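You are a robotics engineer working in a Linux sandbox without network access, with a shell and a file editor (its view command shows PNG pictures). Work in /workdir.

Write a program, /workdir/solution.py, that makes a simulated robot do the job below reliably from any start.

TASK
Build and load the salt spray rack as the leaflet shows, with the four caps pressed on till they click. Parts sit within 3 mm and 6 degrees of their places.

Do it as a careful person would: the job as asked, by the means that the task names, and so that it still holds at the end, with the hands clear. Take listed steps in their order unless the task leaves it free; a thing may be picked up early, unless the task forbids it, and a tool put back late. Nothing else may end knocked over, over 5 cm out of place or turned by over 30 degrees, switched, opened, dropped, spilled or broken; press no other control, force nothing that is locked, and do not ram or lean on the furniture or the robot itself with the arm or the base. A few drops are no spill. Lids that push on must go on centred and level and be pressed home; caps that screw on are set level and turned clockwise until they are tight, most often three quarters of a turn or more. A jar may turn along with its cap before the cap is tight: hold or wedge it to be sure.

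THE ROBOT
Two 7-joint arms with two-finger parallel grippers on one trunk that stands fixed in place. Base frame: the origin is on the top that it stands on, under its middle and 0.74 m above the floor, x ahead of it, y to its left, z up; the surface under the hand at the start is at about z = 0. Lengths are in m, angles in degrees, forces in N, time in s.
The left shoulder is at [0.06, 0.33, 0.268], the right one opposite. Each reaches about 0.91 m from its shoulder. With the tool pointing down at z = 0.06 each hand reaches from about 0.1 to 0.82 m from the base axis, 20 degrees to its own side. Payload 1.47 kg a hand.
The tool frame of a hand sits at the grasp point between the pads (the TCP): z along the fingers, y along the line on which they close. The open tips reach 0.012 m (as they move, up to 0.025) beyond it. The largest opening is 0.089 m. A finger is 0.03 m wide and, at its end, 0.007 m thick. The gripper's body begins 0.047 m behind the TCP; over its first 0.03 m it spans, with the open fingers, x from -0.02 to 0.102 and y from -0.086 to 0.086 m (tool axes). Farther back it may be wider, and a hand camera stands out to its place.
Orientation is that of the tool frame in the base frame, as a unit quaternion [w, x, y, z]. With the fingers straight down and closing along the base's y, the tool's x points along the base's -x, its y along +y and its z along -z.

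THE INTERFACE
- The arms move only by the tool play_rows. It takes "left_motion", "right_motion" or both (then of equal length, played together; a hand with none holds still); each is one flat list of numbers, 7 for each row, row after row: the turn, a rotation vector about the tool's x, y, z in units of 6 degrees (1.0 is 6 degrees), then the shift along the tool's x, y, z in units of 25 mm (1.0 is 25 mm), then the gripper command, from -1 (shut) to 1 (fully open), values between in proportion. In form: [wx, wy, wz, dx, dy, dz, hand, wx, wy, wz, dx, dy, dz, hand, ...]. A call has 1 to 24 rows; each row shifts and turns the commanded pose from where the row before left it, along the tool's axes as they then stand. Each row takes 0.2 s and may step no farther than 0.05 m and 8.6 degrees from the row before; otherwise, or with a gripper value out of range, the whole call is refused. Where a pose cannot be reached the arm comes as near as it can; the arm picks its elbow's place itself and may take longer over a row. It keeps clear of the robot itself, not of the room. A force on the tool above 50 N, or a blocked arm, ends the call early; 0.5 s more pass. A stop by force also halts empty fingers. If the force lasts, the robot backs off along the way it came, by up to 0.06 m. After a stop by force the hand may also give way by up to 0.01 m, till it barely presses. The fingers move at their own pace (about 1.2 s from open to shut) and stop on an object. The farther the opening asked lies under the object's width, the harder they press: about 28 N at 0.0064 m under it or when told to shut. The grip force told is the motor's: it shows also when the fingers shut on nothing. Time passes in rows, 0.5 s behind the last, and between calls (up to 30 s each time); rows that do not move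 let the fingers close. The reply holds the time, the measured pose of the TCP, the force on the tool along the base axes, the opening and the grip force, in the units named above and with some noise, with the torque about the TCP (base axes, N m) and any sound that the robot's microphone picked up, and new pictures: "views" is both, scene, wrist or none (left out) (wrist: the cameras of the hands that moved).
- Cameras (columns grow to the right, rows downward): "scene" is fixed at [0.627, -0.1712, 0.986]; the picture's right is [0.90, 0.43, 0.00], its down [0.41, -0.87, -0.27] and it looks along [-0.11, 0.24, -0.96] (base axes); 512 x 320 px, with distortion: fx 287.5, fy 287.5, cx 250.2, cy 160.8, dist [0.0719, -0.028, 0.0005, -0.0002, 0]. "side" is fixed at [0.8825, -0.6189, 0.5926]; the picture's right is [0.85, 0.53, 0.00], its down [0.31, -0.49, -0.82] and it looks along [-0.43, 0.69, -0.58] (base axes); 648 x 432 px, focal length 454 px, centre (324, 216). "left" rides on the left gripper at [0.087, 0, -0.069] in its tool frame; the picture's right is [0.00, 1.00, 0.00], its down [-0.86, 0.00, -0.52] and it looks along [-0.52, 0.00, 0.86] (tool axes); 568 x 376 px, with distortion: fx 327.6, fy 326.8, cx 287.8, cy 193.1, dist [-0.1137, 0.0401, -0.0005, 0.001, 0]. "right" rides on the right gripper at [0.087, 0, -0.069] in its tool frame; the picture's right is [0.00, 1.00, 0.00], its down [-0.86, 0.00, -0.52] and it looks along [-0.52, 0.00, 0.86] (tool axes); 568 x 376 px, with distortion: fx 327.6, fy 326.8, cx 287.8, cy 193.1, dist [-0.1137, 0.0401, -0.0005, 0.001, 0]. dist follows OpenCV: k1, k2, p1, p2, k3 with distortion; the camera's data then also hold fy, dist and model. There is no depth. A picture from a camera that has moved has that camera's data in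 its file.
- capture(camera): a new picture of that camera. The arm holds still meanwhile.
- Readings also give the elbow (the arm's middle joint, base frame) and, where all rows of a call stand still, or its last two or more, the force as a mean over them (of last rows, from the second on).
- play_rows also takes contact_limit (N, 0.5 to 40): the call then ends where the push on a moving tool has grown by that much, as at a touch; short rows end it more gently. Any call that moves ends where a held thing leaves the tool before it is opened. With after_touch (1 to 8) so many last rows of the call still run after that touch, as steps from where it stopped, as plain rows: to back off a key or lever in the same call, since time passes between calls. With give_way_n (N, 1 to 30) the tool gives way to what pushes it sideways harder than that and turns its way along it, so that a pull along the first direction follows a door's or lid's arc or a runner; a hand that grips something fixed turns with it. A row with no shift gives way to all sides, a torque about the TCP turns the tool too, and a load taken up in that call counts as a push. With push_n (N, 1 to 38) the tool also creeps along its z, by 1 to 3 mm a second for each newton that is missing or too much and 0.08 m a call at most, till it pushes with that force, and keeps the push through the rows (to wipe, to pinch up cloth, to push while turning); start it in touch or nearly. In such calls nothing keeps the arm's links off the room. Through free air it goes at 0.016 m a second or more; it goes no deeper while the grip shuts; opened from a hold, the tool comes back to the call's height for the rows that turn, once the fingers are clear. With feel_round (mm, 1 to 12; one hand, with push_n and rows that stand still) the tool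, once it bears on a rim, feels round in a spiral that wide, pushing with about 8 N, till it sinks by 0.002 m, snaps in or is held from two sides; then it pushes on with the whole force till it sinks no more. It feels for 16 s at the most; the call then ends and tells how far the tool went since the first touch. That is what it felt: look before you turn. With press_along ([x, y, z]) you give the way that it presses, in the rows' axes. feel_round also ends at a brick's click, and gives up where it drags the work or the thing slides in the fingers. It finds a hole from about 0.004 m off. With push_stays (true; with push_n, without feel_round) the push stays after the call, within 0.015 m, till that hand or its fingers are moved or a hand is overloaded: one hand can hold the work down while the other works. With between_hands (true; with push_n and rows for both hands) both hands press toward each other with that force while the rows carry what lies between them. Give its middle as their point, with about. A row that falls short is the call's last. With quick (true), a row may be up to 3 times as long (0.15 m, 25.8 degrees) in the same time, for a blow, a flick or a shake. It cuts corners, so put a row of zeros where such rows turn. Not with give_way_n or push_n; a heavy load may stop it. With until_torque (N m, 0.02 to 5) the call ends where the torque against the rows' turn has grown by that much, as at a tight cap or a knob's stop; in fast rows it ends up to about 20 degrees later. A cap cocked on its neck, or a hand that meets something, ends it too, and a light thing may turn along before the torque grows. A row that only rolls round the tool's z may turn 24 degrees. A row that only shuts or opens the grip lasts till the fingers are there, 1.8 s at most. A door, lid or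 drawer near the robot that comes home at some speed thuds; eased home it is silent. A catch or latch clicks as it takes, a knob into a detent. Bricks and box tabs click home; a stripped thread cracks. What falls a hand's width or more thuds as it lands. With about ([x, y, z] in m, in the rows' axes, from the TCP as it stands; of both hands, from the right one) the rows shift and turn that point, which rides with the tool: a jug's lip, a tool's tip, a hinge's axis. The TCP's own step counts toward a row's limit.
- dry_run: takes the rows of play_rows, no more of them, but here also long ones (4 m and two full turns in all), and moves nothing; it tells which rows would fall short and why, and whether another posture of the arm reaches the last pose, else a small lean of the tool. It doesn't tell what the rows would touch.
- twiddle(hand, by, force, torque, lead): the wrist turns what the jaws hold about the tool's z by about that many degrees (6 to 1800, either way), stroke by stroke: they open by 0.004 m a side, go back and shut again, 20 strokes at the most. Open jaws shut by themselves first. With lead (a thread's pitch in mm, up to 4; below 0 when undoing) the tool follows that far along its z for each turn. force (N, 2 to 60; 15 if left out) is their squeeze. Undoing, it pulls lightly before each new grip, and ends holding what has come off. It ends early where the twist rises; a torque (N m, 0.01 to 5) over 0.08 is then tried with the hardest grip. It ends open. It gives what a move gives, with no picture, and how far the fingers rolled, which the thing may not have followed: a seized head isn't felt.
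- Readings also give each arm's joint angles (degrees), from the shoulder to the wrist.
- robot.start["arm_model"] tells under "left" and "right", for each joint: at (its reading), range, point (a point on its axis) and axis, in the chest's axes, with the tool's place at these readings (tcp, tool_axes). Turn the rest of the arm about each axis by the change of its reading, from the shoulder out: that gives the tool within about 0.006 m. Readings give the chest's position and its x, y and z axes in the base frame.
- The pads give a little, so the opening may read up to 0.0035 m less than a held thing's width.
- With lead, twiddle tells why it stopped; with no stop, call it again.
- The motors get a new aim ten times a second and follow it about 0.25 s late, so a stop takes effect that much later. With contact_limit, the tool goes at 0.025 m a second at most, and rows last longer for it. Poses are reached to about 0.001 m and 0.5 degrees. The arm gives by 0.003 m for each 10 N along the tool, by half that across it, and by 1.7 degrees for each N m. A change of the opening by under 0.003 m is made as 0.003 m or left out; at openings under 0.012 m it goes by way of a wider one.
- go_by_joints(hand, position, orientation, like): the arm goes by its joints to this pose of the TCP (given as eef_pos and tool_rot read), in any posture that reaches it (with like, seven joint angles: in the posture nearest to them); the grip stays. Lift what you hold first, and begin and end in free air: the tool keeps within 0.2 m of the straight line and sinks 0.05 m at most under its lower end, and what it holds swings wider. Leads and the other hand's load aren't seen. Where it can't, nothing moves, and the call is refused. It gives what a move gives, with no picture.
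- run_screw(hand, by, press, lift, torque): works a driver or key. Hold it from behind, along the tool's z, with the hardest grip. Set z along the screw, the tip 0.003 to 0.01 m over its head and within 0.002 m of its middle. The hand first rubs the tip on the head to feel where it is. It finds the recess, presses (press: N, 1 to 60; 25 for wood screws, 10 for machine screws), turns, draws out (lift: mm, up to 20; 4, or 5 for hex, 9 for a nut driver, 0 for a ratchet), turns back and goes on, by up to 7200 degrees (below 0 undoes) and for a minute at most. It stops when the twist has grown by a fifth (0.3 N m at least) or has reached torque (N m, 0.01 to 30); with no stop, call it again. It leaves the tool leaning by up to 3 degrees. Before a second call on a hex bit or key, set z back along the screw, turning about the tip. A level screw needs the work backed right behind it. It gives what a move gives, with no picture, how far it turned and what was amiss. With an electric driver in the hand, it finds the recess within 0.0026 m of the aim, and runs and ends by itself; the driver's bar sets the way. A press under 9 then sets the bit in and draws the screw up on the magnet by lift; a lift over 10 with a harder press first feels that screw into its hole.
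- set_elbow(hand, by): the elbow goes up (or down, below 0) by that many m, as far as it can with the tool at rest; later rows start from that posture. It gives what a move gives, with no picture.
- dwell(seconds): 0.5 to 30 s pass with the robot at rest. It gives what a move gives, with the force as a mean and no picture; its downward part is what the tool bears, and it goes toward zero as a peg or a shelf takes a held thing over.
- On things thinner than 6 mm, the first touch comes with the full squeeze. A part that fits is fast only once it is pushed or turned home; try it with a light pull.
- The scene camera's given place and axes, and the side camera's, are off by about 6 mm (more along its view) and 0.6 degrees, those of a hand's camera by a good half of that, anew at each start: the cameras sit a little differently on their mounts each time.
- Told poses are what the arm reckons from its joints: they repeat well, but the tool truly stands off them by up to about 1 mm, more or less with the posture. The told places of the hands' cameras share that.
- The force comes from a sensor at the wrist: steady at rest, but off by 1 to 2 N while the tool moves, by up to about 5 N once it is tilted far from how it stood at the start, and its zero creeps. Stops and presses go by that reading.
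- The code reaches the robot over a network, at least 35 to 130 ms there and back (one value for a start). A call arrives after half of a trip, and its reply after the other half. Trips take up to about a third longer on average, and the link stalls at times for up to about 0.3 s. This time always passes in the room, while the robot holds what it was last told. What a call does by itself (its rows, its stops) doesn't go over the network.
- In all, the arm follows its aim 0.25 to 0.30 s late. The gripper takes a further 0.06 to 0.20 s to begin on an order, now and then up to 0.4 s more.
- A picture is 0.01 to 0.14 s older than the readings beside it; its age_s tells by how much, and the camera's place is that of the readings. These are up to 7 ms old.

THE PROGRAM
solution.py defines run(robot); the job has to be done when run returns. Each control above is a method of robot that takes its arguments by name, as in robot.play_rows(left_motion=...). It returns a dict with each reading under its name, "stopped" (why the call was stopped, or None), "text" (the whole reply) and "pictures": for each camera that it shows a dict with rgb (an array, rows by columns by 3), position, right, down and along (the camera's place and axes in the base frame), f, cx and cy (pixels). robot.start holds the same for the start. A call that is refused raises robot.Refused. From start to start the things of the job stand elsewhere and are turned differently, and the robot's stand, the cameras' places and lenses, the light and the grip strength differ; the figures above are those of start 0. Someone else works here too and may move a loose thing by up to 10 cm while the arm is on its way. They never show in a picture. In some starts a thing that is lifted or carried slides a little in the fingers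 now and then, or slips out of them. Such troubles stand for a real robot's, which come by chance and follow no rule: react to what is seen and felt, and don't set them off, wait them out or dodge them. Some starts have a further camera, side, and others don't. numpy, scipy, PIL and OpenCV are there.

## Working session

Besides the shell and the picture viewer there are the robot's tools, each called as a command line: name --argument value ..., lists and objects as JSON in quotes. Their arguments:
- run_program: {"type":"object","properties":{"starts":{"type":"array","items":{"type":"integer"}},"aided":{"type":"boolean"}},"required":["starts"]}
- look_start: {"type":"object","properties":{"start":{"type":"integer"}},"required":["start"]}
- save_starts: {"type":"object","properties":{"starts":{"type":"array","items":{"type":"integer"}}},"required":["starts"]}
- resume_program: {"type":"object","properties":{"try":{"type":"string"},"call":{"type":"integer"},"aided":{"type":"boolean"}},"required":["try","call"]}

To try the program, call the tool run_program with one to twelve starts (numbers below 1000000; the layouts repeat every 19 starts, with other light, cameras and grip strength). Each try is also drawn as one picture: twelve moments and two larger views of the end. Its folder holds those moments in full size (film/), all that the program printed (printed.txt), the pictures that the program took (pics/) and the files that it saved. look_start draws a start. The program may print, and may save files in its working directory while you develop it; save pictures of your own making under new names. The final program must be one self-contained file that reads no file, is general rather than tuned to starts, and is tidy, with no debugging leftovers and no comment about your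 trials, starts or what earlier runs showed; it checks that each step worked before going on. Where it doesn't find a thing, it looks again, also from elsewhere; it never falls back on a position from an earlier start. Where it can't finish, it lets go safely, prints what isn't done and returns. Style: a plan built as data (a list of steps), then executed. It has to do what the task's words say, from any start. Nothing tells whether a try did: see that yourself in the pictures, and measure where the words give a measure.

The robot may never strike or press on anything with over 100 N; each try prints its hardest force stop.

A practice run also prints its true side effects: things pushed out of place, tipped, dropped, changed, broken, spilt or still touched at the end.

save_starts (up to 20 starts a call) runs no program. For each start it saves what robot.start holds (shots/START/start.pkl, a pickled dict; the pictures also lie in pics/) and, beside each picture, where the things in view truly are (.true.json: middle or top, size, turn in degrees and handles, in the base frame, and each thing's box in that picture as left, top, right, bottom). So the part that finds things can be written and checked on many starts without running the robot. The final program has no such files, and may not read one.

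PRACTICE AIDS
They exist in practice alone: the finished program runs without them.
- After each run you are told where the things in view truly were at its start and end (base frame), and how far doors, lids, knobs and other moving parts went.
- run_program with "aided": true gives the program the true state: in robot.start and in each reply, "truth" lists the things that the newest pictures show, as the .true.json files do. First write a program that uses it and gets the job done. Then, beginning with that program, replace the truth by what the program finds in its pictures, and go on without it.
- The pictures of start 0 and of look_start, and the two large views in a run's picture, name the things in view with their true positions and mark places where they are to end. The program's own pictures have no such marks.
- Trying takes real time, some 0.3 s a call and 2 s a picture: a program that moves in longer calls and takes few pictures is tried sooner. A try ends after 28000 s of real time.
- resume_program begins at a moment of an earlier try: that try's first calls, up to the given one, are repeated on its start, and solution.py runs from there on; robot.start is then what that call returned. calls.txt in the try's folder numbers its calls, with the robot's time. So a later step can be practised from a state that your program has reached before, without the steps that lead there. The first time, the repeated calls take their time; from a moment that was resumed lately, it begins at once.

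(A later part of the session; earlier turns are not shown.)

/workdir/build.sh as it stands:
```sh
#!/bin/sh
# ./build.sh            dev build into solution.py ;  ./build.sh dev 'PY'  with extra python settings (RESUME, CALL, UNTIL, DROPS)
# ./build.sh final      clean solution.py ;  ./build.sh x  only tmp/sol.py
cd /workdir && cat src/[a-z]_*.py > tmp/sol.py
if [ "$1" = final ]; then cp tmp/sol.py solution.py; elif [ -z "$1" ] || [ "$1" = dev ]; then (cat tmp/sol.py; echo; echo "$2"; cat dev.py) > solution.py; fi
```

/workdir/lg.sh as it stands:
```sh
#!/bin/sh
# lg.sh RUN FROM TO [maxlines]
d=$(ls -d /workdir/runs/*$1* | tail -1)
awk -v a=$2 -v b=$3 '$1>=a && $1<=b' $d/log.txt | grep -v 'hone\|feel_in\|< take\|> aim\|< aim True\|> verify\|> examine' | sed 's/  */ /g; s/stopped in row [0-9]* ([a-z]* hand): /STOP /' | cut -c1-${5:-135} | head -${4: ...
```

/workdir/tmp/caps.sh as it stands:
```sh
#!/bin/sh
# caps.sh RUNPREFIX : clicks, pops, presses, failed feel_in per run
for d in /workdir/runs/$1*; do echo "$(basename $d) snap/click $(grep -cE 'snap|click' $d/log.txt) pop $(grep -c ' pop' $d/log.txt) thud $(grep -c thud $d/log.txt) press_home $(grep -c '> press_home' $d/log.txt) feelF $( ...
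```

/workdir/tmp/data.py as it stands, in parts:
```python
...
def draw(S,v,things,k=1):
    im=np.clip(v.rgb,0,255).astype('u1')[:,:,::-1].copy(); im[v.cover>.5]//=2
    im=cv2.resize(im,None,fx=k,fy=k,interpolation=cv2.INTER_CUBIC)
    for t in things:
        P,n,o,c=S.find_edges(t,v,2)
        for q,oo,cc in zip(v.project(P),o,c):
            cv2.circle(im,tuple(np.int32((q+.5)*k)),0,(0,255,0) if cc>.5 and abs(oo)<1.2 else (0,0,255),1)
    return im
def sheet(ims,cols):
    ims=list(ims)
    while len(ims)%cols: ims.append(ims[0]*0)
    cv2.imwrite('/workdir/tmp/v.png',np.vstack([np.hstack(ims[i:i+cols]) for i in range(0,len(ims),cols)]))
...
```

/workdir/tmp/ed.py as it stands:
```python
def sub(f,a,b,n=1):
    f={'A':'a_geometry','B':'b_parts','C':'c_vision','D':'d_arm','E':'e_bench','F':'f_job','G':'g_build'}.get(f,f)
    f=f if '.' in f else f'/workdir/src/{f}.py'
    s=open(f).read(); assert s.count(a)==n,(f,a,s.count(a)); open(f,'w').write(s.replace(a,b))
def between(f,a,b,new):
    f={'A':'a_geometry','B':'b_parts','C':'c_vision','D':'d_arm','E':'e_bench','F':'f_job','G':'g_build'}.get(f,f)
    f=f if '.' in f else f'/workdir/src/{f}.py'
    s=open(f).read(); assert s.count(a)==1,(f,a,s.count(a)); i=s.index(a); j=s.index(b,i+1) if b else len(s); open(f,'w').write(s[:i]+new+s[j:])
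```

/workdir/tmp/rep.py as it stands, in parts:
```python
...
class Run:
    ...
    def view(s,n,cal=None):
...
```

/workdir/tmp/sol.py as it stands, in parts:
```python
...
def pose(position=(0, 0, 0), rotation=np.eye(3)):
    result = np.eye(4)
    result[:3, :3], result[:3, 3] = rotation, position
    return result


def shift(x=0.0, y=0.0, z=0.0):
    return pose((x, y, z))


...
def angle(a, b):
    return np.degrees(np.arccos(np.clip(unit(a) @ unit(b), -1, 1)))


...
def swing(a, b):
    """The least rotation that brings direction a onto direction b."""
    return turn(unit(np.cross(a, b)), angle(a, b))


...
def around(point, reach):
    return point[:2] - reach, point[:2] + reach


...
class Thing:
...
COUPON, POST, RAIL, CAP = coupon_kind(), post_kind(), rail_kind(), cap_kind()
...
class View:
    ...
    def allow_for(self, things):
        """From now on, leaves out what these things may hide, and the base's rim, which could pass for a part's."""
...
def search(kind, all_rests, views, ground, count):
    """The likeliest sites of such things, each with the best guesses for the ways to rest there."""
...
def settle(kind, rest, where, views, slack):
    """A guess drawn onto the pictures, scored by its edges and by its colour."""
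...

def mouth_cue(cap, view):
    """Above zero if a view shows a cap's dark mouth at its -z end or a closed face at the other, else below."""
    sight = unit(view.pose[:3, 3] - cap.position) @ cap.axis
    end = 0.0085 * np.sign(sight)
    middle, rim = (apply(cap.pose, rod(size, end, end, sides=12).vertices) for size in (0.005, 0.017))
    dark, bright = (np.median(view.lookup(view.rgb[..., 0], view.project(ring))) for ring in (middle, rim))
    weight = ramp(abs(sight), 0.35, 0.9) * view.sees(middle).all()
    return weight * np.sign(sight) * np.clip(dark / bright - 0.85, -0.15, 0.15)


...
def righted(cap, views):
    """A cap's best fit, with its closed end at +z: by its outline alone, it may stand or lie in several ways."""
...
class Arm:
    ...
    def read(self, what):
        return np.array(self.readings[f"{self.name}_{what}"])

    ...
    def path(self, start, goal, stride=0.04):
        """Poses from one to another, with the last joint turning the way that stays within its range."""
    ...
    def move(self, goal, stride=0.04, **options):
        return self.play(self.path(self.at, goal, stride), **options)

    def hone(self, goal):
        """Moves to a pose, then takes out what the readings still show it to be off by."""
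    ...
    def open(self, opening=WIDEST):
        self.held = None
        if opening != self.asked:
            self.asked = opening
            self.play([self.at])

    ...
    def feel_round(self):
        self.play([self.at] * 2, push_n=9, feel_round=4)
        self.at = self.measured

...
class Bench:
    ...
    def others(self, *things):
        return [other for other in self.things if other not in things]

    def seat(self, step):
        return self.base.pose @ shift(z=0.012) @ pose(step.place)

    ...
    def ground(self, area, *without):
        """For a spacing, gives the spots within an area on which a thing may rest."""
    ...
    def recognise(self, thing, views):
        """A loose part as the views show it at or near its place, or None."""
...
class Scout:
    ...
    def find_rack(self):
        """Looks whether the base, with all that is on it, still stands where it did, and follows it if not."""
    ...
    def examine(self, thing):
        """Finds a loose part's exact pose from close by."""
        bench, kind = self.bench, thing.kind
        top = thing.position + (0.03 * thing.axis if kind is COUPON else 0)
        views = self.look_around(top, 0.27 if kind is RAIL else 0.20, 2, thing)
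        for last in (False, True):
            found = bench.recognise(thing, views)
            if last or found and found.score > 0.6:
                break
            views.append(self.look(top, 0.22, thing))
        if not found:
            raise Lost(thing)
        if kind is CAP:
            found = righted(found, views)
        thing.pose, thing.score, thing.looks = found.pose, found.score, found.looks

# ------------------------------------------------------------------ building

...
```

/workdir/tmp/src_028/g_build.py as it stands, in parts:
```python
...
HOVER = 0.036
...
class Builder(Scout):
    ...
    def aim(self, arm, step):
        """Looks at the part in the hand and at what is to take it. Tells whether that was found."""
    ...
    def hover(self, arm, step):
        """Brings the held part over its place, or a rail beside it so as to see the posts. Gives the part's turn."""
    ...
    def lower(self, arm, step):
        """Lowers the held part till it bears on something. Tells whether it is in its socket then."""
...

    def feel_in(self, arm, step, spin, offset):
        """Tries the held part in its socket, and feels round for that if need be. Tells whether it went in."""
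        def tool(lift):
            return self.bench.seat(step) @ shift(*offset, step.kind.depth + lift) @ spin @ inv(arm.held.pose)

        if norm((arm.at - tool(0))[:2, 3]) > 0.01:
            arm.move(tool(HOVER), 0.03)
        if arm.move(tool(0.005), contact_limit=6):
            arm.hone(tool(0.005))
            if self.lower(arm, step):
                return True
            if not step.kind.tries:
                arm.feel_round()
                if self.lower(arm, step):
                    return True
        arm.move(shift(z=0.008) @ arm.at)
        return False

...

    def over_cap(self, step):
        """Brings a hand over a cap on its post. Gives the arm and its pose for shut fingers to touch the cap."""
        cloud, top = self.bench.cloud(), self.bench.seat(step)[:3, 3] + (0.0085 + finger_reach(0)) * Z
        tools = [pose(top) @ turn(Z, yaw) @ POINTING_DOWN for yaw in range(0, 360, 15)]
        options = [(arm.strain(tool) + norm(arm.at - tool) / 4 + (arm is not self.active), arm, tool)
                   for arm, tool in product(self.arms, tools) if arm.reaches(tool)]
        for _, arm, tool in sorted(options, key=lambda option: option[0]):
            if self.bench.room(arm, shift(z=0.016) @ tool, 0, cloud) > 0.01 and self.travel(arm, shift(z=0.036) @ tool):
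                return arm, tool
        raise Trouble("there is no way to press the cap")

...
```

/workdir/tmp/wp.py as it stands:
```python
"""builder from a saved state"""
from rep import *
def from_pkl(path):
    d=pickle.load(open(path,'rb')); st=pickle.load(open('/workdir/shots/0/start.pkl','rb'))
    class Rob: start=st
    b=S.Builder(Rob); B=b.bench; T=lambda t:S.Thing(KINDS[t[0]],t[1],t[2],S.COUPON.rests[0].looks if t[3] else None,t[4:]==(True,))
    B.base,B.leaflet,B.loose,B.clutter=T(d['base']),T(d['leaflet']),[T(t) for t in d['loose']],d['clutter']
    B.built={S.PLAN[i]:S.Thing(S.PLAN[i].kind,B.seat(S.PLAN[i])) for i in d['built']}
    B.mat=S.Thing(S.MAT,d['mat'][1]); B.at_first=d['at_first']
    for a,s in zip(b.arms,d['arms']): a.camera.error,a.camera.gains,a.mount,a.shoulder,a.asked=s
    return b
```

View /workdir/tmp/v.png

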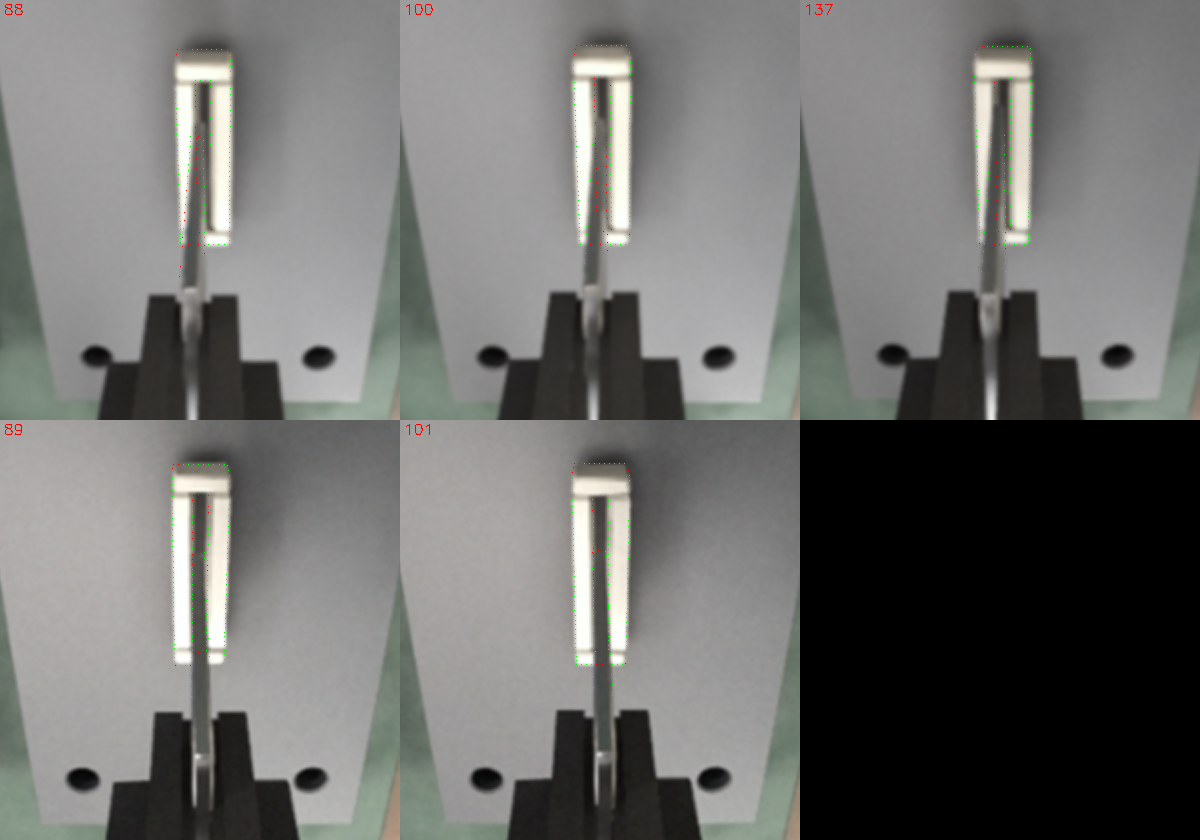

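```bash
cd /workdir && cat > tmp/t55.py <<'E'
import glob,re,numpy as np,os
for d in sorted(glob.glob('/workdir/runs/0[12]*')):
    if not os.path.exists(d+'/log.txt') or int(d.split('/')[-1][:3])<14: continue
    L=open(d+'/log.txt').read().split('\n'); out=[];on=False; cal=''
    for l in L:
        if '< calibrate' in l and not cal: cal=re.findall(r'\[[-\d. ]+\]',l)[0]
        if '> insert' in l and 'coupon' in l: on=True; out.append(l.split()[3][0]); continue
        if on and ('< insert' in l or '!! insert' in l): on=False; out.append(l.split()[-1]+' |')
        if on and 'carry_rack' in l and len(out)<2: b=[float(x) for x in re.search(r'base\[(.*?)\]',l).group(1).split()]; out.append('by'+re.search(r'by \[(.*?)\]',l).group(1).split()[1])
        if on and 'stopped' in l:
            p=[float(x) for x in re.search(r'\[(.*?)\]',l).group(1).split()]
            try: out.append(f"({p[1]-b[1]:.1f},{p[2]:.0f})")
            except: pass
    if out: print(d.split('/')[-1][:3]+'_'+d.split('start')[1],cal,' '.join(out)[:150])
E
python tmp/t55.py
```

```text
017_102 [ 1.3 -3.1  1.8] l by0.2 (0.5,103) True |
017_103 [-3.5 -0.5 -2.5] l by-0.7 (1.2,104) True |
017_107 [-4.1 -1.1  1.7] l by0.5 (0.2,116) (-1.3,116) (-2.4,116) (0.1,102) True |
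017_108 [-1.6  0.2  4.4] l by-1.3 (-0.1,104) True |
017_112 [4.  3.6 4.5] l by-0.2 (0.6,104) True |
018_116 [ 1.7  0.6 -4. ] l by0.5 (-0.5,104) True |
018_118 [ 0.1  4.9 -7. ] l by0.6 (0.2,117) (0.0,125) (-1.9,112) True |
018_119 [-2.8 -0.9  1.4] l by-0.3 (-0.4,104) True |
018_124 [ 1.5 -0.9  3. ] l by0.2 (0.0,110) True |
018_128 [-2.3  0.   1.1] l by-0.5 (0.2,103) True |
018_130 [ 5.2 -4.  -3.4] l by0.3 (-1.2,104) True |
019_133 [-1.2 -3.2  0.9] l coupon | r (99.7,115) (99.6,115) (97.7,101) True |
019_139 [0.8 1.  0.4] l coupon |
019_142 [-1.9  4.7 -7.9] l coupon |
019_144 [1.3 1.2 1. ] l coupon |
019_148 [-1.4 -3.3  1.3] l coupon |
019_151 [ 0.5 -3.3 -1.6] l by0.4 (0.1,117) (-1.7,117) (-2.6,117) (-0.5,103) True |
020_142  r by0.2 (0.5,100) True |
021_152 [1.2 2.6 8.1] l coupon | r (50.5,116) (50.6,116) (49.1,106) True |
021_155 [ 3.4  3.4 -1.1] l by0.1 (0.0,117) (0.5,104) True |
021_158 [ 0.4 -0.4  2.1] l by-0. (-0.6,105) True |
021_161 [-0.7 -1.7  0. ] l by-0.6 (0.1,111) True |
021_164 [0.9 1.1 5.1] l by-0.1 (0.5,122) (-0.1,122) (-1.1,122) (1.1,121) (-1.3,122) (1.7,122) (-0.7,121) (-3.8,123) (-2.5,128) (-0.6,134) (1.0,134) False | r (0.6,116) (1.2
021_167 [ 0.3 -1.8 -1.5] l by0.2 (0.0,105) True |
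025_172 [ 2.6  0.1 -7.7] l by-0.9 (0.6,103) True |
025_174 [ 2.1 -5.3 -3.2] l coupon | r (0.7,101) True |
025_176 [ 0.9  2.6 -9.6] l by-0.5 (0.0,110) True |
025_178 [-0.6  0.3  2. ] l by0.7 (-0.2,118) (-0.4,104) True |
025_183 [ 2.1 -1.3 -5.8] l by-0.2 (-0.5,104) True |
025_187 [-3.6 -4.3 -0.5] l by-1.3 (0.4,103) True |
026_190 [ 0.5  1.3 -3. ] l by-0.4 (0.2,104) True |
026_192 [1.1 2.  0.4] l by1.1 (-0.2,104) True |
026_194 [0.3 0.2 0.1] l coupon | r (-0.2,116) (-1.3,103) True |
026_198 [ 1.1  1.2 -3.5] l by-0. (-0.4,104) True |
026_203 [ 2.5  1.8 -5.5] l coupon | l (-49.7,104) True |
026_204 [ 0.8 -4.1  3.4] l by0.1 (-0.9,105) True |
029_210 [-1.2  0.8 -0.9] l by-1. (0.1,115) (-0.4,117) (-2.1,117) (0.3,103) True |
029_211 [-3.6  1.9  2.6] l (267.2,182) fingers | r (48.3,115) (48.6,116) (47.6,102) True |
029_212 [ 3.4  1.4 -4.6] l by0.4 (0.4,111) True |
029_213 [ 4.8  0.4 -4.3] l by0.3 (0.9,115) (1.2,128) (-0.5,115) (0.8,123) (2.6,128) (2.8,128) (-2.2,121) (4.4,121) (-0.3,127) (-0.9,127) (1.4,127) (-2.7,127) (3.0,126) (-3.0,1
029_214 [-0.4 -1.1 -2.1] l by0.5 (-0.2,105) True |
029_215 [1.5 1.5 9.2] l by-0.9 (0.0,105) True |
```

```bash
cd /workdir && cat > tmp/t56.py <<'E'
from wp import *
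R=Run('029_start211'); ims=[]
sl=lambda c:(c.position*1e3,np.round(np.degrees(np.arcsin(c.pose[2,1:3])),1),round(c.score,2))
for pk,lo,hi in (('b_0155.pkl',155,162),('b_0177.pkl',177,187),('b_0200.pkl',200,210)):
    b=from_pkl(R.d+'/'+pk); B=b.bench; c=[t for t in B.loose if t.kind is S.COUPON][0]
    vs=[R.view(n) for n in R.files if lo<n<=hi]
    for v in vs: v.allow_for(B.others(c))
    for ways in S.search(S.COUPON,S.COUPON.rests,vs,B.ground(S.around(c.position,.035),c),2):
        t,r=max([(S.settle(S.COUPON,r,w,vs,S.RESTING),r) for r,w in ways],key=lambda p:p[0].score)
        if t.score>.3: print(r.colour,sl(t),'lean',sl(S.settle(S.COUPON,r,t.pose,vs,S.LOOSE)),'stiff',sl(max([S.settle(S.COUPON,r,w,vs,(5,5,.3,.05,.05,15)) for r,w in ways],key=lambda p:p.score)))
    f=B.recognise(c,vs); print('->',sl(f))
    ims+=[draw(v,[f],2,crop=(f.position,400,330)) for v in vs[:2]]
sheet(ims,3)
E
cd tmp; OMP_NUM_THREADS=1 python t56.py
```

```text
grey (array([601. , 301.2,  11.4]), array([-0.2, -0.5]), np.float64(0.59)) lean (array([601. , 301.4,  12.2]), array([-4.5, -0.9]), np.float64(0.7)) stiff (array([601. , 301.1,  11.5]), array([-0., -0.]), np.float64(0.59))
-> (array([601. , 301.4,  12.2]), array([-4.5, -0.9]), np.float64(0.7))
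grey (array([616.9, 286.2,  11.7]), array([-0.4,  0.8]), np.float64(0.57)) lean (array([616.7, 286.4,  11.9]), array([-3.6,  2.2]), np.float64(0.69)) stiff (array([617.2, 286.5,  11.4]), array([-0., -0.]), np.float64(0.59))
-> (array([616.7, 286.4,  11.9]), array([-3.6,  2.2]), np.float64(0.69))
grey (array([633.6, 276.3,  12. ]), array([-0.4,  1.2]), np.float64(0.72)) lean (array([633.5, 276.5,  12.2]), array([-2.6,  2.3]), np.float64(0.75)) stiff (array([633.7, 276.4,  11.7]), array([-0.,  0.]), np.float64(0.57))
-> (array([633.6, 276.3,  12. ]), array([-0.4,  1.2]), np.float64(0.72))
```

View /workdir/tmp/v.png

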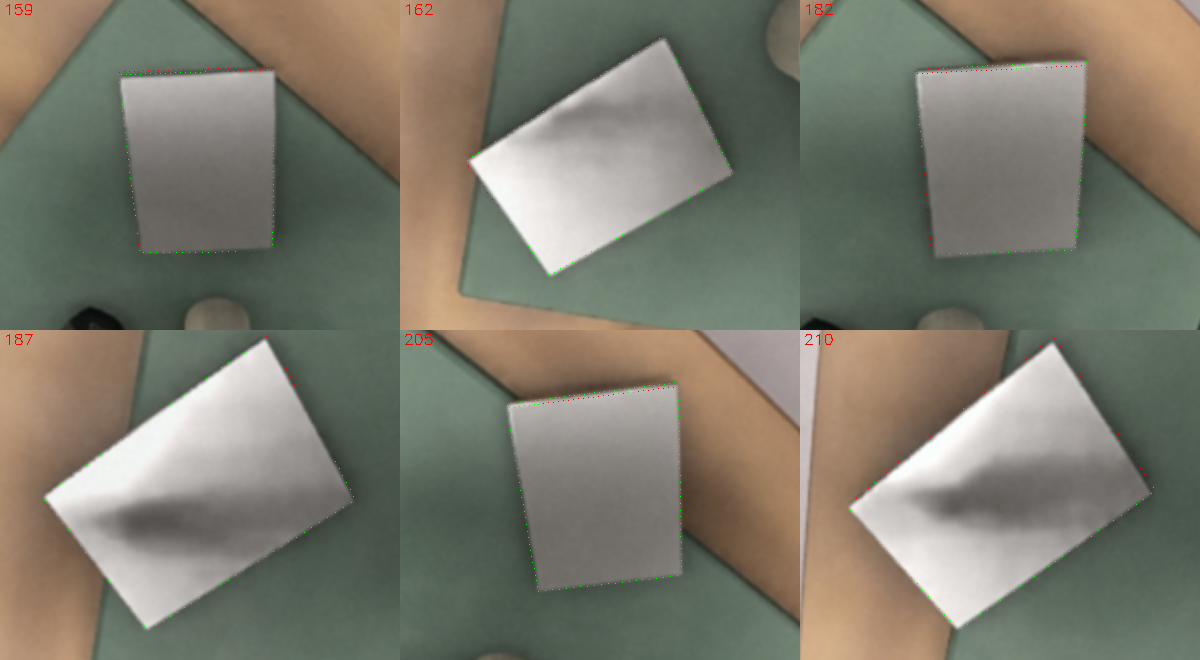

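```bash
cd /workdir && cat > tmp/e2.py <<'E'
from ed import *
sub('C','''def mouth_cue(cap, view):''','''def laid_flat(coupon):
    """A coupon that seems to lie nearly level does lie level: its shaded edges only make it look tilted."""
    face = coupon.pose[:3, 0] * np.copysign(1, coupon.pose[2, 0])
    level = pose(coupon.position, (swing(face, Z) @ coupon.pose)[:3, :3])
    return replace(coupon, pose=level) if angle(face, Z) < 6 else coupon


def mouth_cue(cap, view):''')
sub('F','''            found = righted(found, views)
''','''            found = righted(found, views)
        elif kind is COUPON:
            found = laid_flat(found)
''')
between('G','    def feel_in(self, arm, step, spin, offset):','    def over_cap(self, step):','''    def line_up(self, arm, step, spin, offset):
        """Brings the held part to just above its socket. Tells whether it got there without touching anything."""
        def tool(lift):
            return self.bench.seat(step) @ shift(*offset, step.kind.depth + lift) @ spin @ inv(arm.held.pose)

        if norm((arm.at - tool(0))[:2, 3]) > 0.01:
            arm.move(tool(HOVER), 0.03)
        if arm.move(tool(0.005), contact_limit=6):
            arm.hone(tool(0.005))
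            return True
        arm.move(shift(z=0.008) @ arm.at)
        return False

    def feel_in(self, arm, step):
        """Tries the held part in its socket, and feels round for that if need be. Tells whether it went in."""
        inside = self.lower(arm, step)
        if not inside and not step.kind.tries:
            arm.feel_round()
            inside = self.lower(arm, step)
        if not inside:
            arm.move(shift(z=0.008) @ arm.at)
        return inside

    def insert(self, arm, step):
        """Feels the held part into its place, with a fresh look after each round of tries. Tells whether it went in."""
        offsets = step.kind.tries or [(0, 0)]
        for count in (1, 7, len(offsets)):
            spin = self.hover(arm, step)
            if not self.aim(arm, step):
                self.find_rack()
                spin = self.hover(arm, step)
                self.aim(arm, step)
            for offset in offsets[:count]:
                if not self.line_up(arm, step, spin, offset):
                    break
                if self.feel_in(arm, step):
                    return True
        return False

''')
E
cd tmp && cat ed.py && python e2.py && cd .. && grep -n -A3 'def over_cap' src/g_build.py | head; grep -c 'def over_cap' src/g_build.py; ./build.sh dev; cd tmp; cat >> t56.py <<'E'
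print(sl(S.laid_flat(f)), S.laid_flat(S.Thing(S.COUPON,S.shift(z=.04))).pose)
E
OMP_NUM_THREADS=1 python t56.py | tail -5; cd ..; ./lg.sh 029_start213 183 252 70 130 | grep  'examine\|take\|close_on\|insert'; ./lg.sh 029_start213 425 520 70 130 | grep  'examine\|take\|close_on\|insert\|hunt\|STOP'
```

```text
def sub(f,a,b,n=1):
    f={'A':'a_geometry','B':'b_parts','C':'c_vision','D':'d_arm','E':'e_bench','F':'f_job','G':'g_build'}.get(f,f)
    f=f if '.' in f else f'/workdir/src/{f}.py'
    s=open(f).read(); assert s.count(a)==n,(f,a,s.count(a)); open(f,'w').write(s.replace(a,b))
def between(f,a,b,new):
    f={'A':'a_geometry','B':'b_parts','C':'c_vision','D':'d_arm','E':'e_bench','F':'f_job','G':'g_build'}.get(f,f)
    f=f if '.' in f else f'/workdir/src/{f}.py'
    s=open(f).read(); assert s.count(a)==1,(f,a,s.count(a)); i=s.index(a); j=s.index(b,i+1) if b else len(s); open(f,'w').write(s[:i]+new+s[j:])
305:    def over_cap(self, step):
306-        """Brings a hand over a cap on its post. Gives the arm and its pose for shut fingers to touch the cap."""
307-        cloud, top = self.bench.cloud(), self.bench.seat(step)[:3, 3] + (0.0085 + finger_reach(0)) * Z
308-        tools = [pose(top) @ turn(Z, yaw) @ POINTING_DOWN for yaw in range(0, 360, 15)]
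1
-> (array([633.6, 276.3,  12. ]), array([-0.4,  1.2]), np.float64(0.72))
(array([633.6, 276.3,  12. ]), array([ 0., -0.]), np.float64(0.72)) [[1. 0. 0. 0.]
 [0. 1. 0. 0.]
 [0. 0. 1. 0.]
 [0. 0. 0. 1.]]
 214 < examine coupon[403.4 158.6 45.6] t1 s0.81
 214 > take coupon[403.4 158.6 45.6] t1 s0.81
 225 close_on True left top/0 w2.7 F25.3 off[0.1 0. 0. ] tw19
 226 > insert left coupon into the slot
 237 < insert True 
 429 close_on True right top/0 w34.0 F27.6 off[-0.3 0.4 -0.9] tw-59
 430 > insert right far rail onto its posts
 432 . r [612.5 1. 66.7] F [-0.6, -0.8, -0.3] w 0.0 STOP the held thing left
 432 !! insert the rail left the fingers
 433 > hunt rail [612.5 0.7 47.5]
 450 < examine rail[616.9 -0.9 21.3] t0 s0.94
 466 < examine rail[615.7 -0.6 22.3] t0 s0.98
 466 > take rail[615.7 -0.6 22.3] t0 s0.98
 477 close_on True right top/0 w34.0 F28.1 off[ 0.2 0.2 -0.6] tw-60
 478 > insert right far rail onto its posts
 489 . r [485.4 -0.2 118.7] F [-1.0, -1.0, 0.2] w 0.034 STOP the force on the t
 489 < insert True 
 501 < examine cap[ 420.3 -335.8 19.1] t1 s0.98
 501 > take cap[ 420.3 -335.8 19.1] t1 s0.98
 513 close_on True right top/0 w22.0 F27.9 off[-0.9 0.2 -0. ] tw55
 514 > insert right near right cap pressed on
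```

run_program --starts '[216,217,218,219,220,221]'

```text
start 216: the program ran to its end; ended at 868 s after 657 calls; force stops 0; side effects: none; picture: runs/030_start216/film.png
truly, at the start (base frame, m): steel coupon middle [0.395, 0.3, 0.045], turned 90.0 degrees; rack post middle [0.405, -0.18, 0.058], turned 90.0 degrees; rack post middle [0.405, -0.245, 0.058], turned 90.0 degrees; rack post middle [0.475, -0.18, 0.058], turned 90.0 degrees; rack post middle [0.475, -0.245, 0.058], turned 90.0 degrees; hanging rail middle [0.553, 0.0, 0.023], turned 90.0 degrees; yellow zinc specimen bolt middle [0.407, 0.163, 0.04], turned -55.0 degrees; black oxide specimen bolt middle [0.427, 0.39, 0.01], turned 19.0 degrees; hanging rail middle [0.615, 0.0, 0.023], turned 90.0 degrees; yellow zinc specimen bolt middle [0.675, 0.007, 0.03], turned -67.0 degrees; black oxide specimen bolt middle [0.653, 0.21, 0.03], turned 130.0 degrees; post cap middle [0.673, -0.063, 0.009], turned 88.0 degrees; post cap middle [0.549, -0.301, 0.019], turned 100.0 degrees; post cap middle [0.49, -0.337, 0.019], turned 139.0 degrees; post cap middle [0.678, -0.142, 0.009], turned 166.0 degrees; salt spray rack leaflet middle [0.241, 0.03, 0.133], turned 91.0 degrees
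truly, at the end (base frame, m): steel coupon middle [0.44, 0.0, 0.069], turned 90.0 degrees; rack post middle [0.395, -0.095, 0.068], turned 92.0 degrees; rack post middle [0.395, 0.095, 0.068], turned 167.0 degrees; rack post middle [0.485, 0.095, 0.068], turned 121.0 degrees; rack post middle [0.485, -0.095, 0.068], turned 93.0 degrees; hanging rail middle [0.395, 0.0, 0.099], turned 90.0 degrees; yellow zinc specimen bolt middle [0.396, 0.045, 0.084], turned 91.0 degrees; black oxide specimen bolt middle [0.487, 0.046, 0.084], turned -90.0 degrees; hanging rail middle [0.486, 0.001, 0.099], turned 90.0 degrees; yellow zinc specimen bolt middle [0.486, -0.044, 0.084], turned -149.0 degrees; black oxide specimen bolt middle [0.395, -0.045, 0.084], turned 30.0 degrees; post cap middle [0.485, 0.095, 0.113], turned 73.0 degrees; post cap middle [0.395, 0.095, 0.113], turned -170.0 degrees; post cap middle [0.395, -0.095, 0.113], turned 134.0 degrees; post cap middle [0.485, -0.095, 0.113], turned 164.0 degrees; blue t-shirt middle [0.288, -0.472, 0.044], its own corners (two of the hem, then the upper outer ends) [[0.28, -0.378, 0.003], [0.306, -0.482, 0.002], [0.159, -0.391, 0.012], [0.347, -0.403, 0.001]], the middle of its top edge [0.256, -0.582, 0.005], 12% lying open
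The rack is built and loaded.
calls 657 pics 99 t 868.3 real 1204 []

start 217: the program ran to its end; ended at 945 s after 713 calls; force stops 0; side effects: none; picture: runs/030_start217/film.png
truly, at the start (base frame, m): steel coupon middle [0.395, 0.25, 0.045], turned 90.0 degrees; rack post middle [0.405, -0.23, 0.058], turned 90.0 degrees; rack post middle [0.405, -0.295, 0.058], turned 90.0 degrees; rack post middle [0.475, -0.23, 0.058], turned 90.0 degrees; rack post middle [0.475, -0.295, 0.058], turned 90.0 degrees; hanging rail middle [0.553, -0.05, 0.023], turned 90.0 degrees; yellow zinc specimen bolt middle [0.475, 0.13, 0.04], turned 90.0 degrees; black oxide specimen bolt middle [0.329, 0.315, 0.03], turned 47.0 degrees; hanging rail middle [0.615, -0.05, 0.023], turned 90.0 degrees; yellow zinc specimen bolt middle [0.376, 0.137, 0.04], turned -105.0 degrees; black oxide specimen bolt middle [0.469, 0.339, 0.01], turned 146.0 degrees; post cap middle [0.617, -0.377, 0.019], turned 68.0 degrees; post cap middle [0.309, -0.296, 0.009], turned 126.0 degrees; post cap middle [0.573, -0.353, 0.019], turned -59.0 degrees; post cap middle [0.516, -0.341, 0.019], turned 92.0 degrees; salt spray rack leaflet middle [0.239, 0.004, 0.133], turned 92.0 degrees
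truly, at the end (base frame, m): steel coupon middle [0.44, -0.05, 0.069], turned 90.0 degrees; rack post middle [0.395, -0.145, 0.068], turned 93.0 degrees; rack post middle [0.395, 0.045, 0.068], turned -119.0 degrees; rack post middle [0.485, 0.046, 0.068], turned -163.0 degrees; rack post middle [0.485, -0.144, 0.068], turned 113.0 degrees; hanging rail middle [0.395, -0.051, 0.099], turned 90.0 degrees; yellow zinc specimen bolt middle [0.486, -0.094, 0.084], turned 91.0 degrees; black oxide specimen bolt middle [0.395, -0.095, 0.084], turned -30.0 degrees; hanging rail middle [0.486, -0.049, 0.099], turned 90.0 degrees; yellow zinc specimen bolt middle [0.395, -0.006, 0.084], turned -150.0 degrees; black oxide specimen bolt middle [0.486, -0.004, 0.084], turned 150.0 degrees; post cap middle [0.485, 0.046, 0.113], turned 159.0 degrees; post cap middle [0.395, -0.145, 0.113], turned 108.0 degrees; post cap middle [0.485, -0.145, 0.113], turned -38.0 degrees; post cap middle [0.395, 0.045, 0.113], turned -96.0 degrees; blue t-shirt middle [0.288, -0.522, 0.044], its own corners (two of the hem, then the upper outer ends) [[0.28, -0.428, 0.003], [0.306, -0.532, 0.002], [0.159, -0.441, 0.012], [0.347, -0.453, 0.001]], the middle of its top edge [0.256, -0.632, 0.005], 12% lying open
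The rack is built and loaded.
calls 713 pics 112 t 945.2 real 1337 ['468:the cap has moved', '483:the cap is not where it was']

start 218: the program ran to its end; ended at 810 s after 624 calls; force stops 0; side effects: none; picture: runs/030_start218/film.png
truly, at the start (base frame, m): steel coupon middle [0.345, 0.25, 0.045], turned 90.0 degrees; rack post middle [0.355, -0.23, 0.058], turned 90.0 degrees; rack post middle [0.355, -0.295, 0.058], turned 90.0 degrees; rack post middle [0.425, -0.23, 0.058], turned 90.0 degrees; rack post middle [0.425, -0.295, 0.058], turned 90.0 degrees; hanging rail middle [0.503, -0.05, 0.023], turned 90.0 degrees; yellow zinc specimen bolt middle [0.425, 0.13, 0.04], turned 90.0 degrees; black oxide specimen bolt middle [0.274, 0.29, 0.03], turned -36.0 degrees; hanging rail middle [0.565, -0.05, 0.023], turned 90.0 degrees; yellow zinc specimen bolt middle [0.557, 0.102, 0.04], turned 38.0 degrees; black oxide specimen bolt middle [0.561, 0.2, 0.04], turned 110.0 degrees; post cap middle [0.617, -0.28, 0.009], turned 145.0 degrees; post cap middle [0.608, -0.201, 0.009], turned -135.0 degrees; post cap middle [0.528, -0.377, 0.019], turned -170.0 degrees; post cap middle [0.507, -0.249, 0.019], turned -33.0 degrees; rack base middle [0.39, -0.05, 0.029], turned 90.0 degrees
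truly, at the end (base frame, m): steel coupon middle [0.39, -0.049, 0.069], turned 90.0 degrees; rack post middle [0.345, -0.145, 0.068], turned 80.0 degrees; rack post middle [0.345, 0.045, 0.068], turned -112.0 degrees; rack post middle [0.435, -0.145, 0.068], turned 97.0 degrees; rack post middle [0.435, 0.045, 0.068], turned -163.0 degrees; hanging rail middle [0.345, -0.051, 0.099], turned 90.0 degrees; yellow zinc specimen bolt middle [0.435, -0.095, 0.084], turned 90.0 degrees; black oxide specimen bolt middle [0.345, -0.096, 0.084], turned -90.0 degrees; hanging rail middle [0.436, -0.05, 0.099], turned 90.0 degrees; yellow zinc specimen bolt middle [0.344, -0.005, 0.084], turned -30.0 degrees; black oxide specimen bolt middle [0.436, -0.006, 0.084], turned 150.0 degrees; post cap middle [0.435, -0.145, 0.113], turned 138.0 degrees; post cap middle [0.435, 0.045, 0.113], turned -86.0 degrees; post cap middle [0.345, 0.045, 0.113], turned 10.0 degrees; post cap middle [0.345, -0.145, 0.113], turned -156.0 degrees; blue t-shirt middle [0.238, -0.522, 0.044], its own corners (two of the hem, then the upper outer ends) [[0.23, -0.428, 0.003], [0.256, -0.532, 0.002], [0.109, -0.441, 0.012], [0.297, -0.453, 0.001]], the middle of its top edge [0.206, -0.632, 0.005], 12% lying open
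The rack is built and loaded.
calls 624 pics 97 t 810.4 real 1168 []

start 219: the program ran to its end; ended at 885 s after 655 calls; force stops 0; side effects: none; picture: runs/030_start219/film.png
truly, at the start (base frame, m): steel coupon middle [0.345, 0.25, 0.045], turned 90.0 degrees; rack post middle [0.355, -0.23, 0.058], turned 90.0 degrees; rack post middle [0.355, -0.295, 0.058], turned 90.0 degrees; rack post middle [0.425, -0.23, 0.058], turned 90.0 degrees; rack post middle [0.425, -0.295, 0.058], turned 90.0 degrees; hanging rail middle [0.503, -0.05, 0.023], turned 90.0 degrees; yellow zinc specimen bolt middle [0.425, 0.13, 0.04], turned 90.0 degrees; black oxide specimen bolt middle [0.284, 0.298, 0.03], turned -142.0 degrees; hanging rail middle [0.565, -0.05, 0.023], turned 90.0 degrees; yellow zinc specimen bolt middle [0.586, 0.197, 0.04], turned 13.0 degrees; black oxide specimen bolt middle [0.365, 0.32, 0.03], turned -36.0 degrees; post cap middle [0.248, -0.306, 0.009], turned 82.0 degrees; post cap middle [0.619, -0.053, 0.009], turned 33.0 degrees; post cap middle [0.423, -0.376, 0.019], turned -152.0 degrees; post cap middle [0.517, -0.218, 0.019], turned 63.0 degrees; salt spray rack leaflet middle [0.185, -0.055, 0.133], turned 89.0 degrees
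truly, at the end (base frame, m): steel coupon middle [0.39, -0.049, 0.069], turned 90.0 degrees; rack post middle [0.345, -0.145, 0.068], turned 74.0 degrees; rack post middle [0.345, 0.045, 0.068], turned -113.0 degrees; rack post middle [0.435, -0.145, 0.068], turned 99.0 degrees; rack post middle [0.435, 0.045, 0.068], turned -166.0 degrees; hanging rail middle [0.345, -0.051, 0.099], turned 90.0 degrees; yellow zinc specimen bolt middle [0.436, -0.094, 0.084], turned 90.0 degrees; black oxide specimen bolt middle [0.345, -0.096, 0.084], turned 149.0 degrees; hanging rail middle [0.436, -0.049, 0.099], turned 90.0 degrees; yellow zinc specimen bolt middle [0.345, -0.005, 0.084], turned -91.0 degrees; black oxide specimen bolt middle [0.436, -0.004, 0.084], turned -30.0 degrees; post cap middle [0.435, 0.045, 0.113], turned -157.0 degrees; post cap middle [0.435, -0.145, 0.113], turned 67.0 degrees; post cap middle [0.345, -0.145, 0.113], turned 117.0 degrees; post cap middle [0.345, 0.045, 0.113], turned -141.0 degrees; blue t-shirt middle [0.238, -0.522, 0.044], its own corners (two of the hem, then the upper outer ends) [[0.23, -0.428, 0.003], [0.256, -0.532, 0.002], [0.109, -0.441, 0.012], [0.297, -0.453, 0.001]], the middle of its top edge [0.206, -0.632, 0.005], 12% lying open
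The rack is built and loaded.
calls 655 pics 99 t 885.1 real 1274 []

start 220: the program ran to its end; ended at 802 s after 643 calls; force stops 0; side effects: none; picture: runs/030_start220/film.png
truly, at the start (base frame, m): steel coupon middle [0.395, 0.2, 0.045], turned 90.0 degrees; rack post middle [0.405, -0.28, 0.058], turned 90.0 degrees; rack post middle [0.405, -0.345, 0.058], turned 90.0 degrees; rack post middle [0.475, -0.28, 0.058], turned 90.0 degrees; rack post middle [0.475, -0.345, 0.058], turned 90.0 degrees; hanging rail middle [0.553, -0.1, 0.023], turned 90.0 degrees; yellow zinc specimen bolt middle [0.475, 0.08, 0.04], turned 90.0 degrees; black oxide specimen bolt middle [0.349, 0.289, 0.03], turned -172.0 degrees; hanging rail middle [0.615, -0.1, 0.023], turned 90.0 degrees; yellow zinc specimen bolt middle [0.393, 0.128, 0.04], turned -151.0 degrees; black oxide specimen bolt middle [0.665, -0.01, 0.03], turned 145.0 degrees; post cap middle [0.571, -0.309, 0.019], turned 85.0 degrees; post cap middle [0.671, -0.12, 0.009], turned 46.0 degrees; post cap middle [0.663, -0.427, 0.009], turned 1.0 degrees; post cap middle [0.673, -0.193, 0.009], turned -29.0 degrees; rack base middle [0.44, -0.1, 0.029], turned 90.0 degrees
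truly, at the end (base frame, m): steel coupon middle [0.438, -0.101, 0.069], turned 90.0 degrees; rack post middle [0.395, -0.195, 0.068], turned -11.0 degrees; rack post middle [0.395, -0.005, 0.068], turned -108.0 degrees; rack post middle [0.486, -0.195, 0.068], turned 102.0 degrees; rack post middle [0.485, -0.005, 0.068], turned 116.0 degrees; hanging rail middle [0.395, -0.101, 0.099], turned 90.0 degrees; yellow zinc specimen bolt middle [0.485, -0.145, 0.084], turned 89.0 degrees; black oxide specimen bolt middle [0.395, -0.145, 0.084], turned 88.0 degrees; hanging rail middle [0.486, -0.1, 0.099], turned 90.0 degrees; yellow zinc specimen bolt middle [0.395, -0.055, 0.084], turned 150.0 degrees; black oxide specimen bolt middle [0.486, -0.056, 0.084], turned -150.0 degrees; post cap middle [0.395, -0.195, 0.113], turned 78.0 degrees; post cap middle [0.486, -0.195, 0.113], turned 33.0 degrees; post cap middle [0.395, -0.005, 0.113], turned 126.0 degrees; post cap middle [0.485, -0.005, 0.113], turned 50.0 degrees; blue t-shirt middle [0.288, -0.572, 0.044], its own corners (two of the hem, then the upper outer ends) [[0.28, -0.478, 0.003], [0.306, -0.582, 0.002], [0.159, -0.491, 0.012], [0.347, -0.503, 0.001]], the middle of its top edge [0.256, -0.682, 0.005], 12% lying open
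The rack is built and loaded.
calls 643 pics 99 t 801.8 real 1154 []

start 221: the program ran to its end; ended at 819 s after 654 calls; force stops 0; side effects: none; picture: runs/030_start221/film.png
truly, at the start (base frame, m): steel coupon middle [0.445, 0.25, 0.045], turned 90.0 degrees; rack post middle [0.455, -0.23, 0.058], turned 90.0 degrees; rack post middle [0.455, -0.295, 0.058], turned 90.0 degrees; rack post middle [0.525, -0.23, 0.058], turned 90.0 degrees; rack post middle [0.525, -0.295, 0.058], turned 90.0 degrees; hanging rail middle [0.603, -0.05, 0.023], turned 90.0 degrees; yellow zinc specimen bolt middle [0.525, 0.13, 0.04], turned 90.0 degrees; black oxide specimen bolt middle [0.431, 0.134, 0.04], turned 35.0 degrees; hanging rail middle [0.665, -0.05, 0.023], turned 90.0 degrees; yellow zinc specimen bolt middle [0.58, 0.165, 0.04], turned -119.0 degrees; black oxide specimen bolt middle [0.451, 0.18, 0.04], turned -170.0 degrees; post cap middle [0.648, -0.243, 0.019], turned -173.0 degrees; post cap middle [0.536, -0.357, 0.019], turned 67.0 degrees; post cap middle [0.457, -0.34, 0.019], turned 41.0 degrees; post cap middle [0.722, 0.051, 0.009], turned 50.0 degrees; salt spray rack leaflet middle [0.286, -0.042, 0.133], turned 89.0 degrees
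truly, at the end (base frame, m): steel coupon middle [0.49, -0.049, 0.069], turned 90.0 degrees; rack post middle [0.445, -0.145, 0.068], turned 79.0 degrees; rack post middle [0.445, 0.045, 0.068], turned -114.0 degrees; rack post middle [0.535, -0.145, 0.068], turned 12.0 degrees; rack post middle [0.535, 0.045, 0.068], turned 120.0 degrees; hanging rail middle [0.445, -0.051, 0.099], turned 90.0 degrees; yellow zinc specimen bolt middle [0.535, -0.096, 0.084], turned 90.0 degrees; black oxide specimen bolt middle [0.536, -0.005, 0.084], turned 90.0 degrees; hanging rail middle [0.536, -0.05, 0.099], turned 90.0 degrees; yellow zinc specimen bolt middle [0.445, -0.006, 0.084], turned -90.0 degrees; black oxide specimen bolt middle [0.445, -0.096, 0.084], turned 150.0 degrees; post cap middle [0.535, -0.145, 0.113], turned -160.0 degrees; post cap middle [0.445, -0.145, 0.113], turned 59.0 degrees; post cap middle [0.445, 0.045, 0.113], turned -120.0 degrees; post cap middle [0.535, 0.045, 0.113], turned 113.0 degrees; blue t-shirt middle [0.338, -0.522, 0.044], its own corners (two of the hem, then the upper outer ends) [[0.33, -0.428, 0.003], [0.356, -0.532, 0.002], [0.209, -0.441, 0.012], [0.397, -0.453, 0.001]], the middle of its top edge [0.306, -0.632, 0.005], 12% lying open
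The rack is built and loaded.
calls 654 pics 99 t 819.1 real 1220 []
```

```bash
cd /workdir && tmp/caps.sh 030; cp -r src tmp/src_030
```

```text
030_start216 snap/click 4 pop 0 thud 0 press_home 2 feelF 0 lowerF 1 aimF 0 rack 1 setdown 0 hand 1 noway 0
030_start217 snap/click 4 pop 0 thud 0 press_home 2 feelF 0 lowerF 2 aimF 0 rack 1 setdown 0 hand 1 noway 0
030_start218 snap/click 4 pop 0 thud 0 press_home 1 feelF 0 lowerF 2 aimF 0 rack 1 setdown 0 hand 0 noway 0
030_start219 snap/click 4 pop 0 thud 0 press_home 3 feelF 0 lowerF 2 aimF 0 rack 1 setdown 0 hand 0 noway 0
030_start220 snap/click 4 pop 0 thud 0 press_home 2 feelF 1 lowerF 1 aimF 0 rack 1 setdown 0 hand 0 noway 0
030_start221 snap/click 4 pop 0 thud 0 press_home 3 feelF 0 lowerF 0 aimF 0 rack 1 setdown 0 hand 0 noway 0
```

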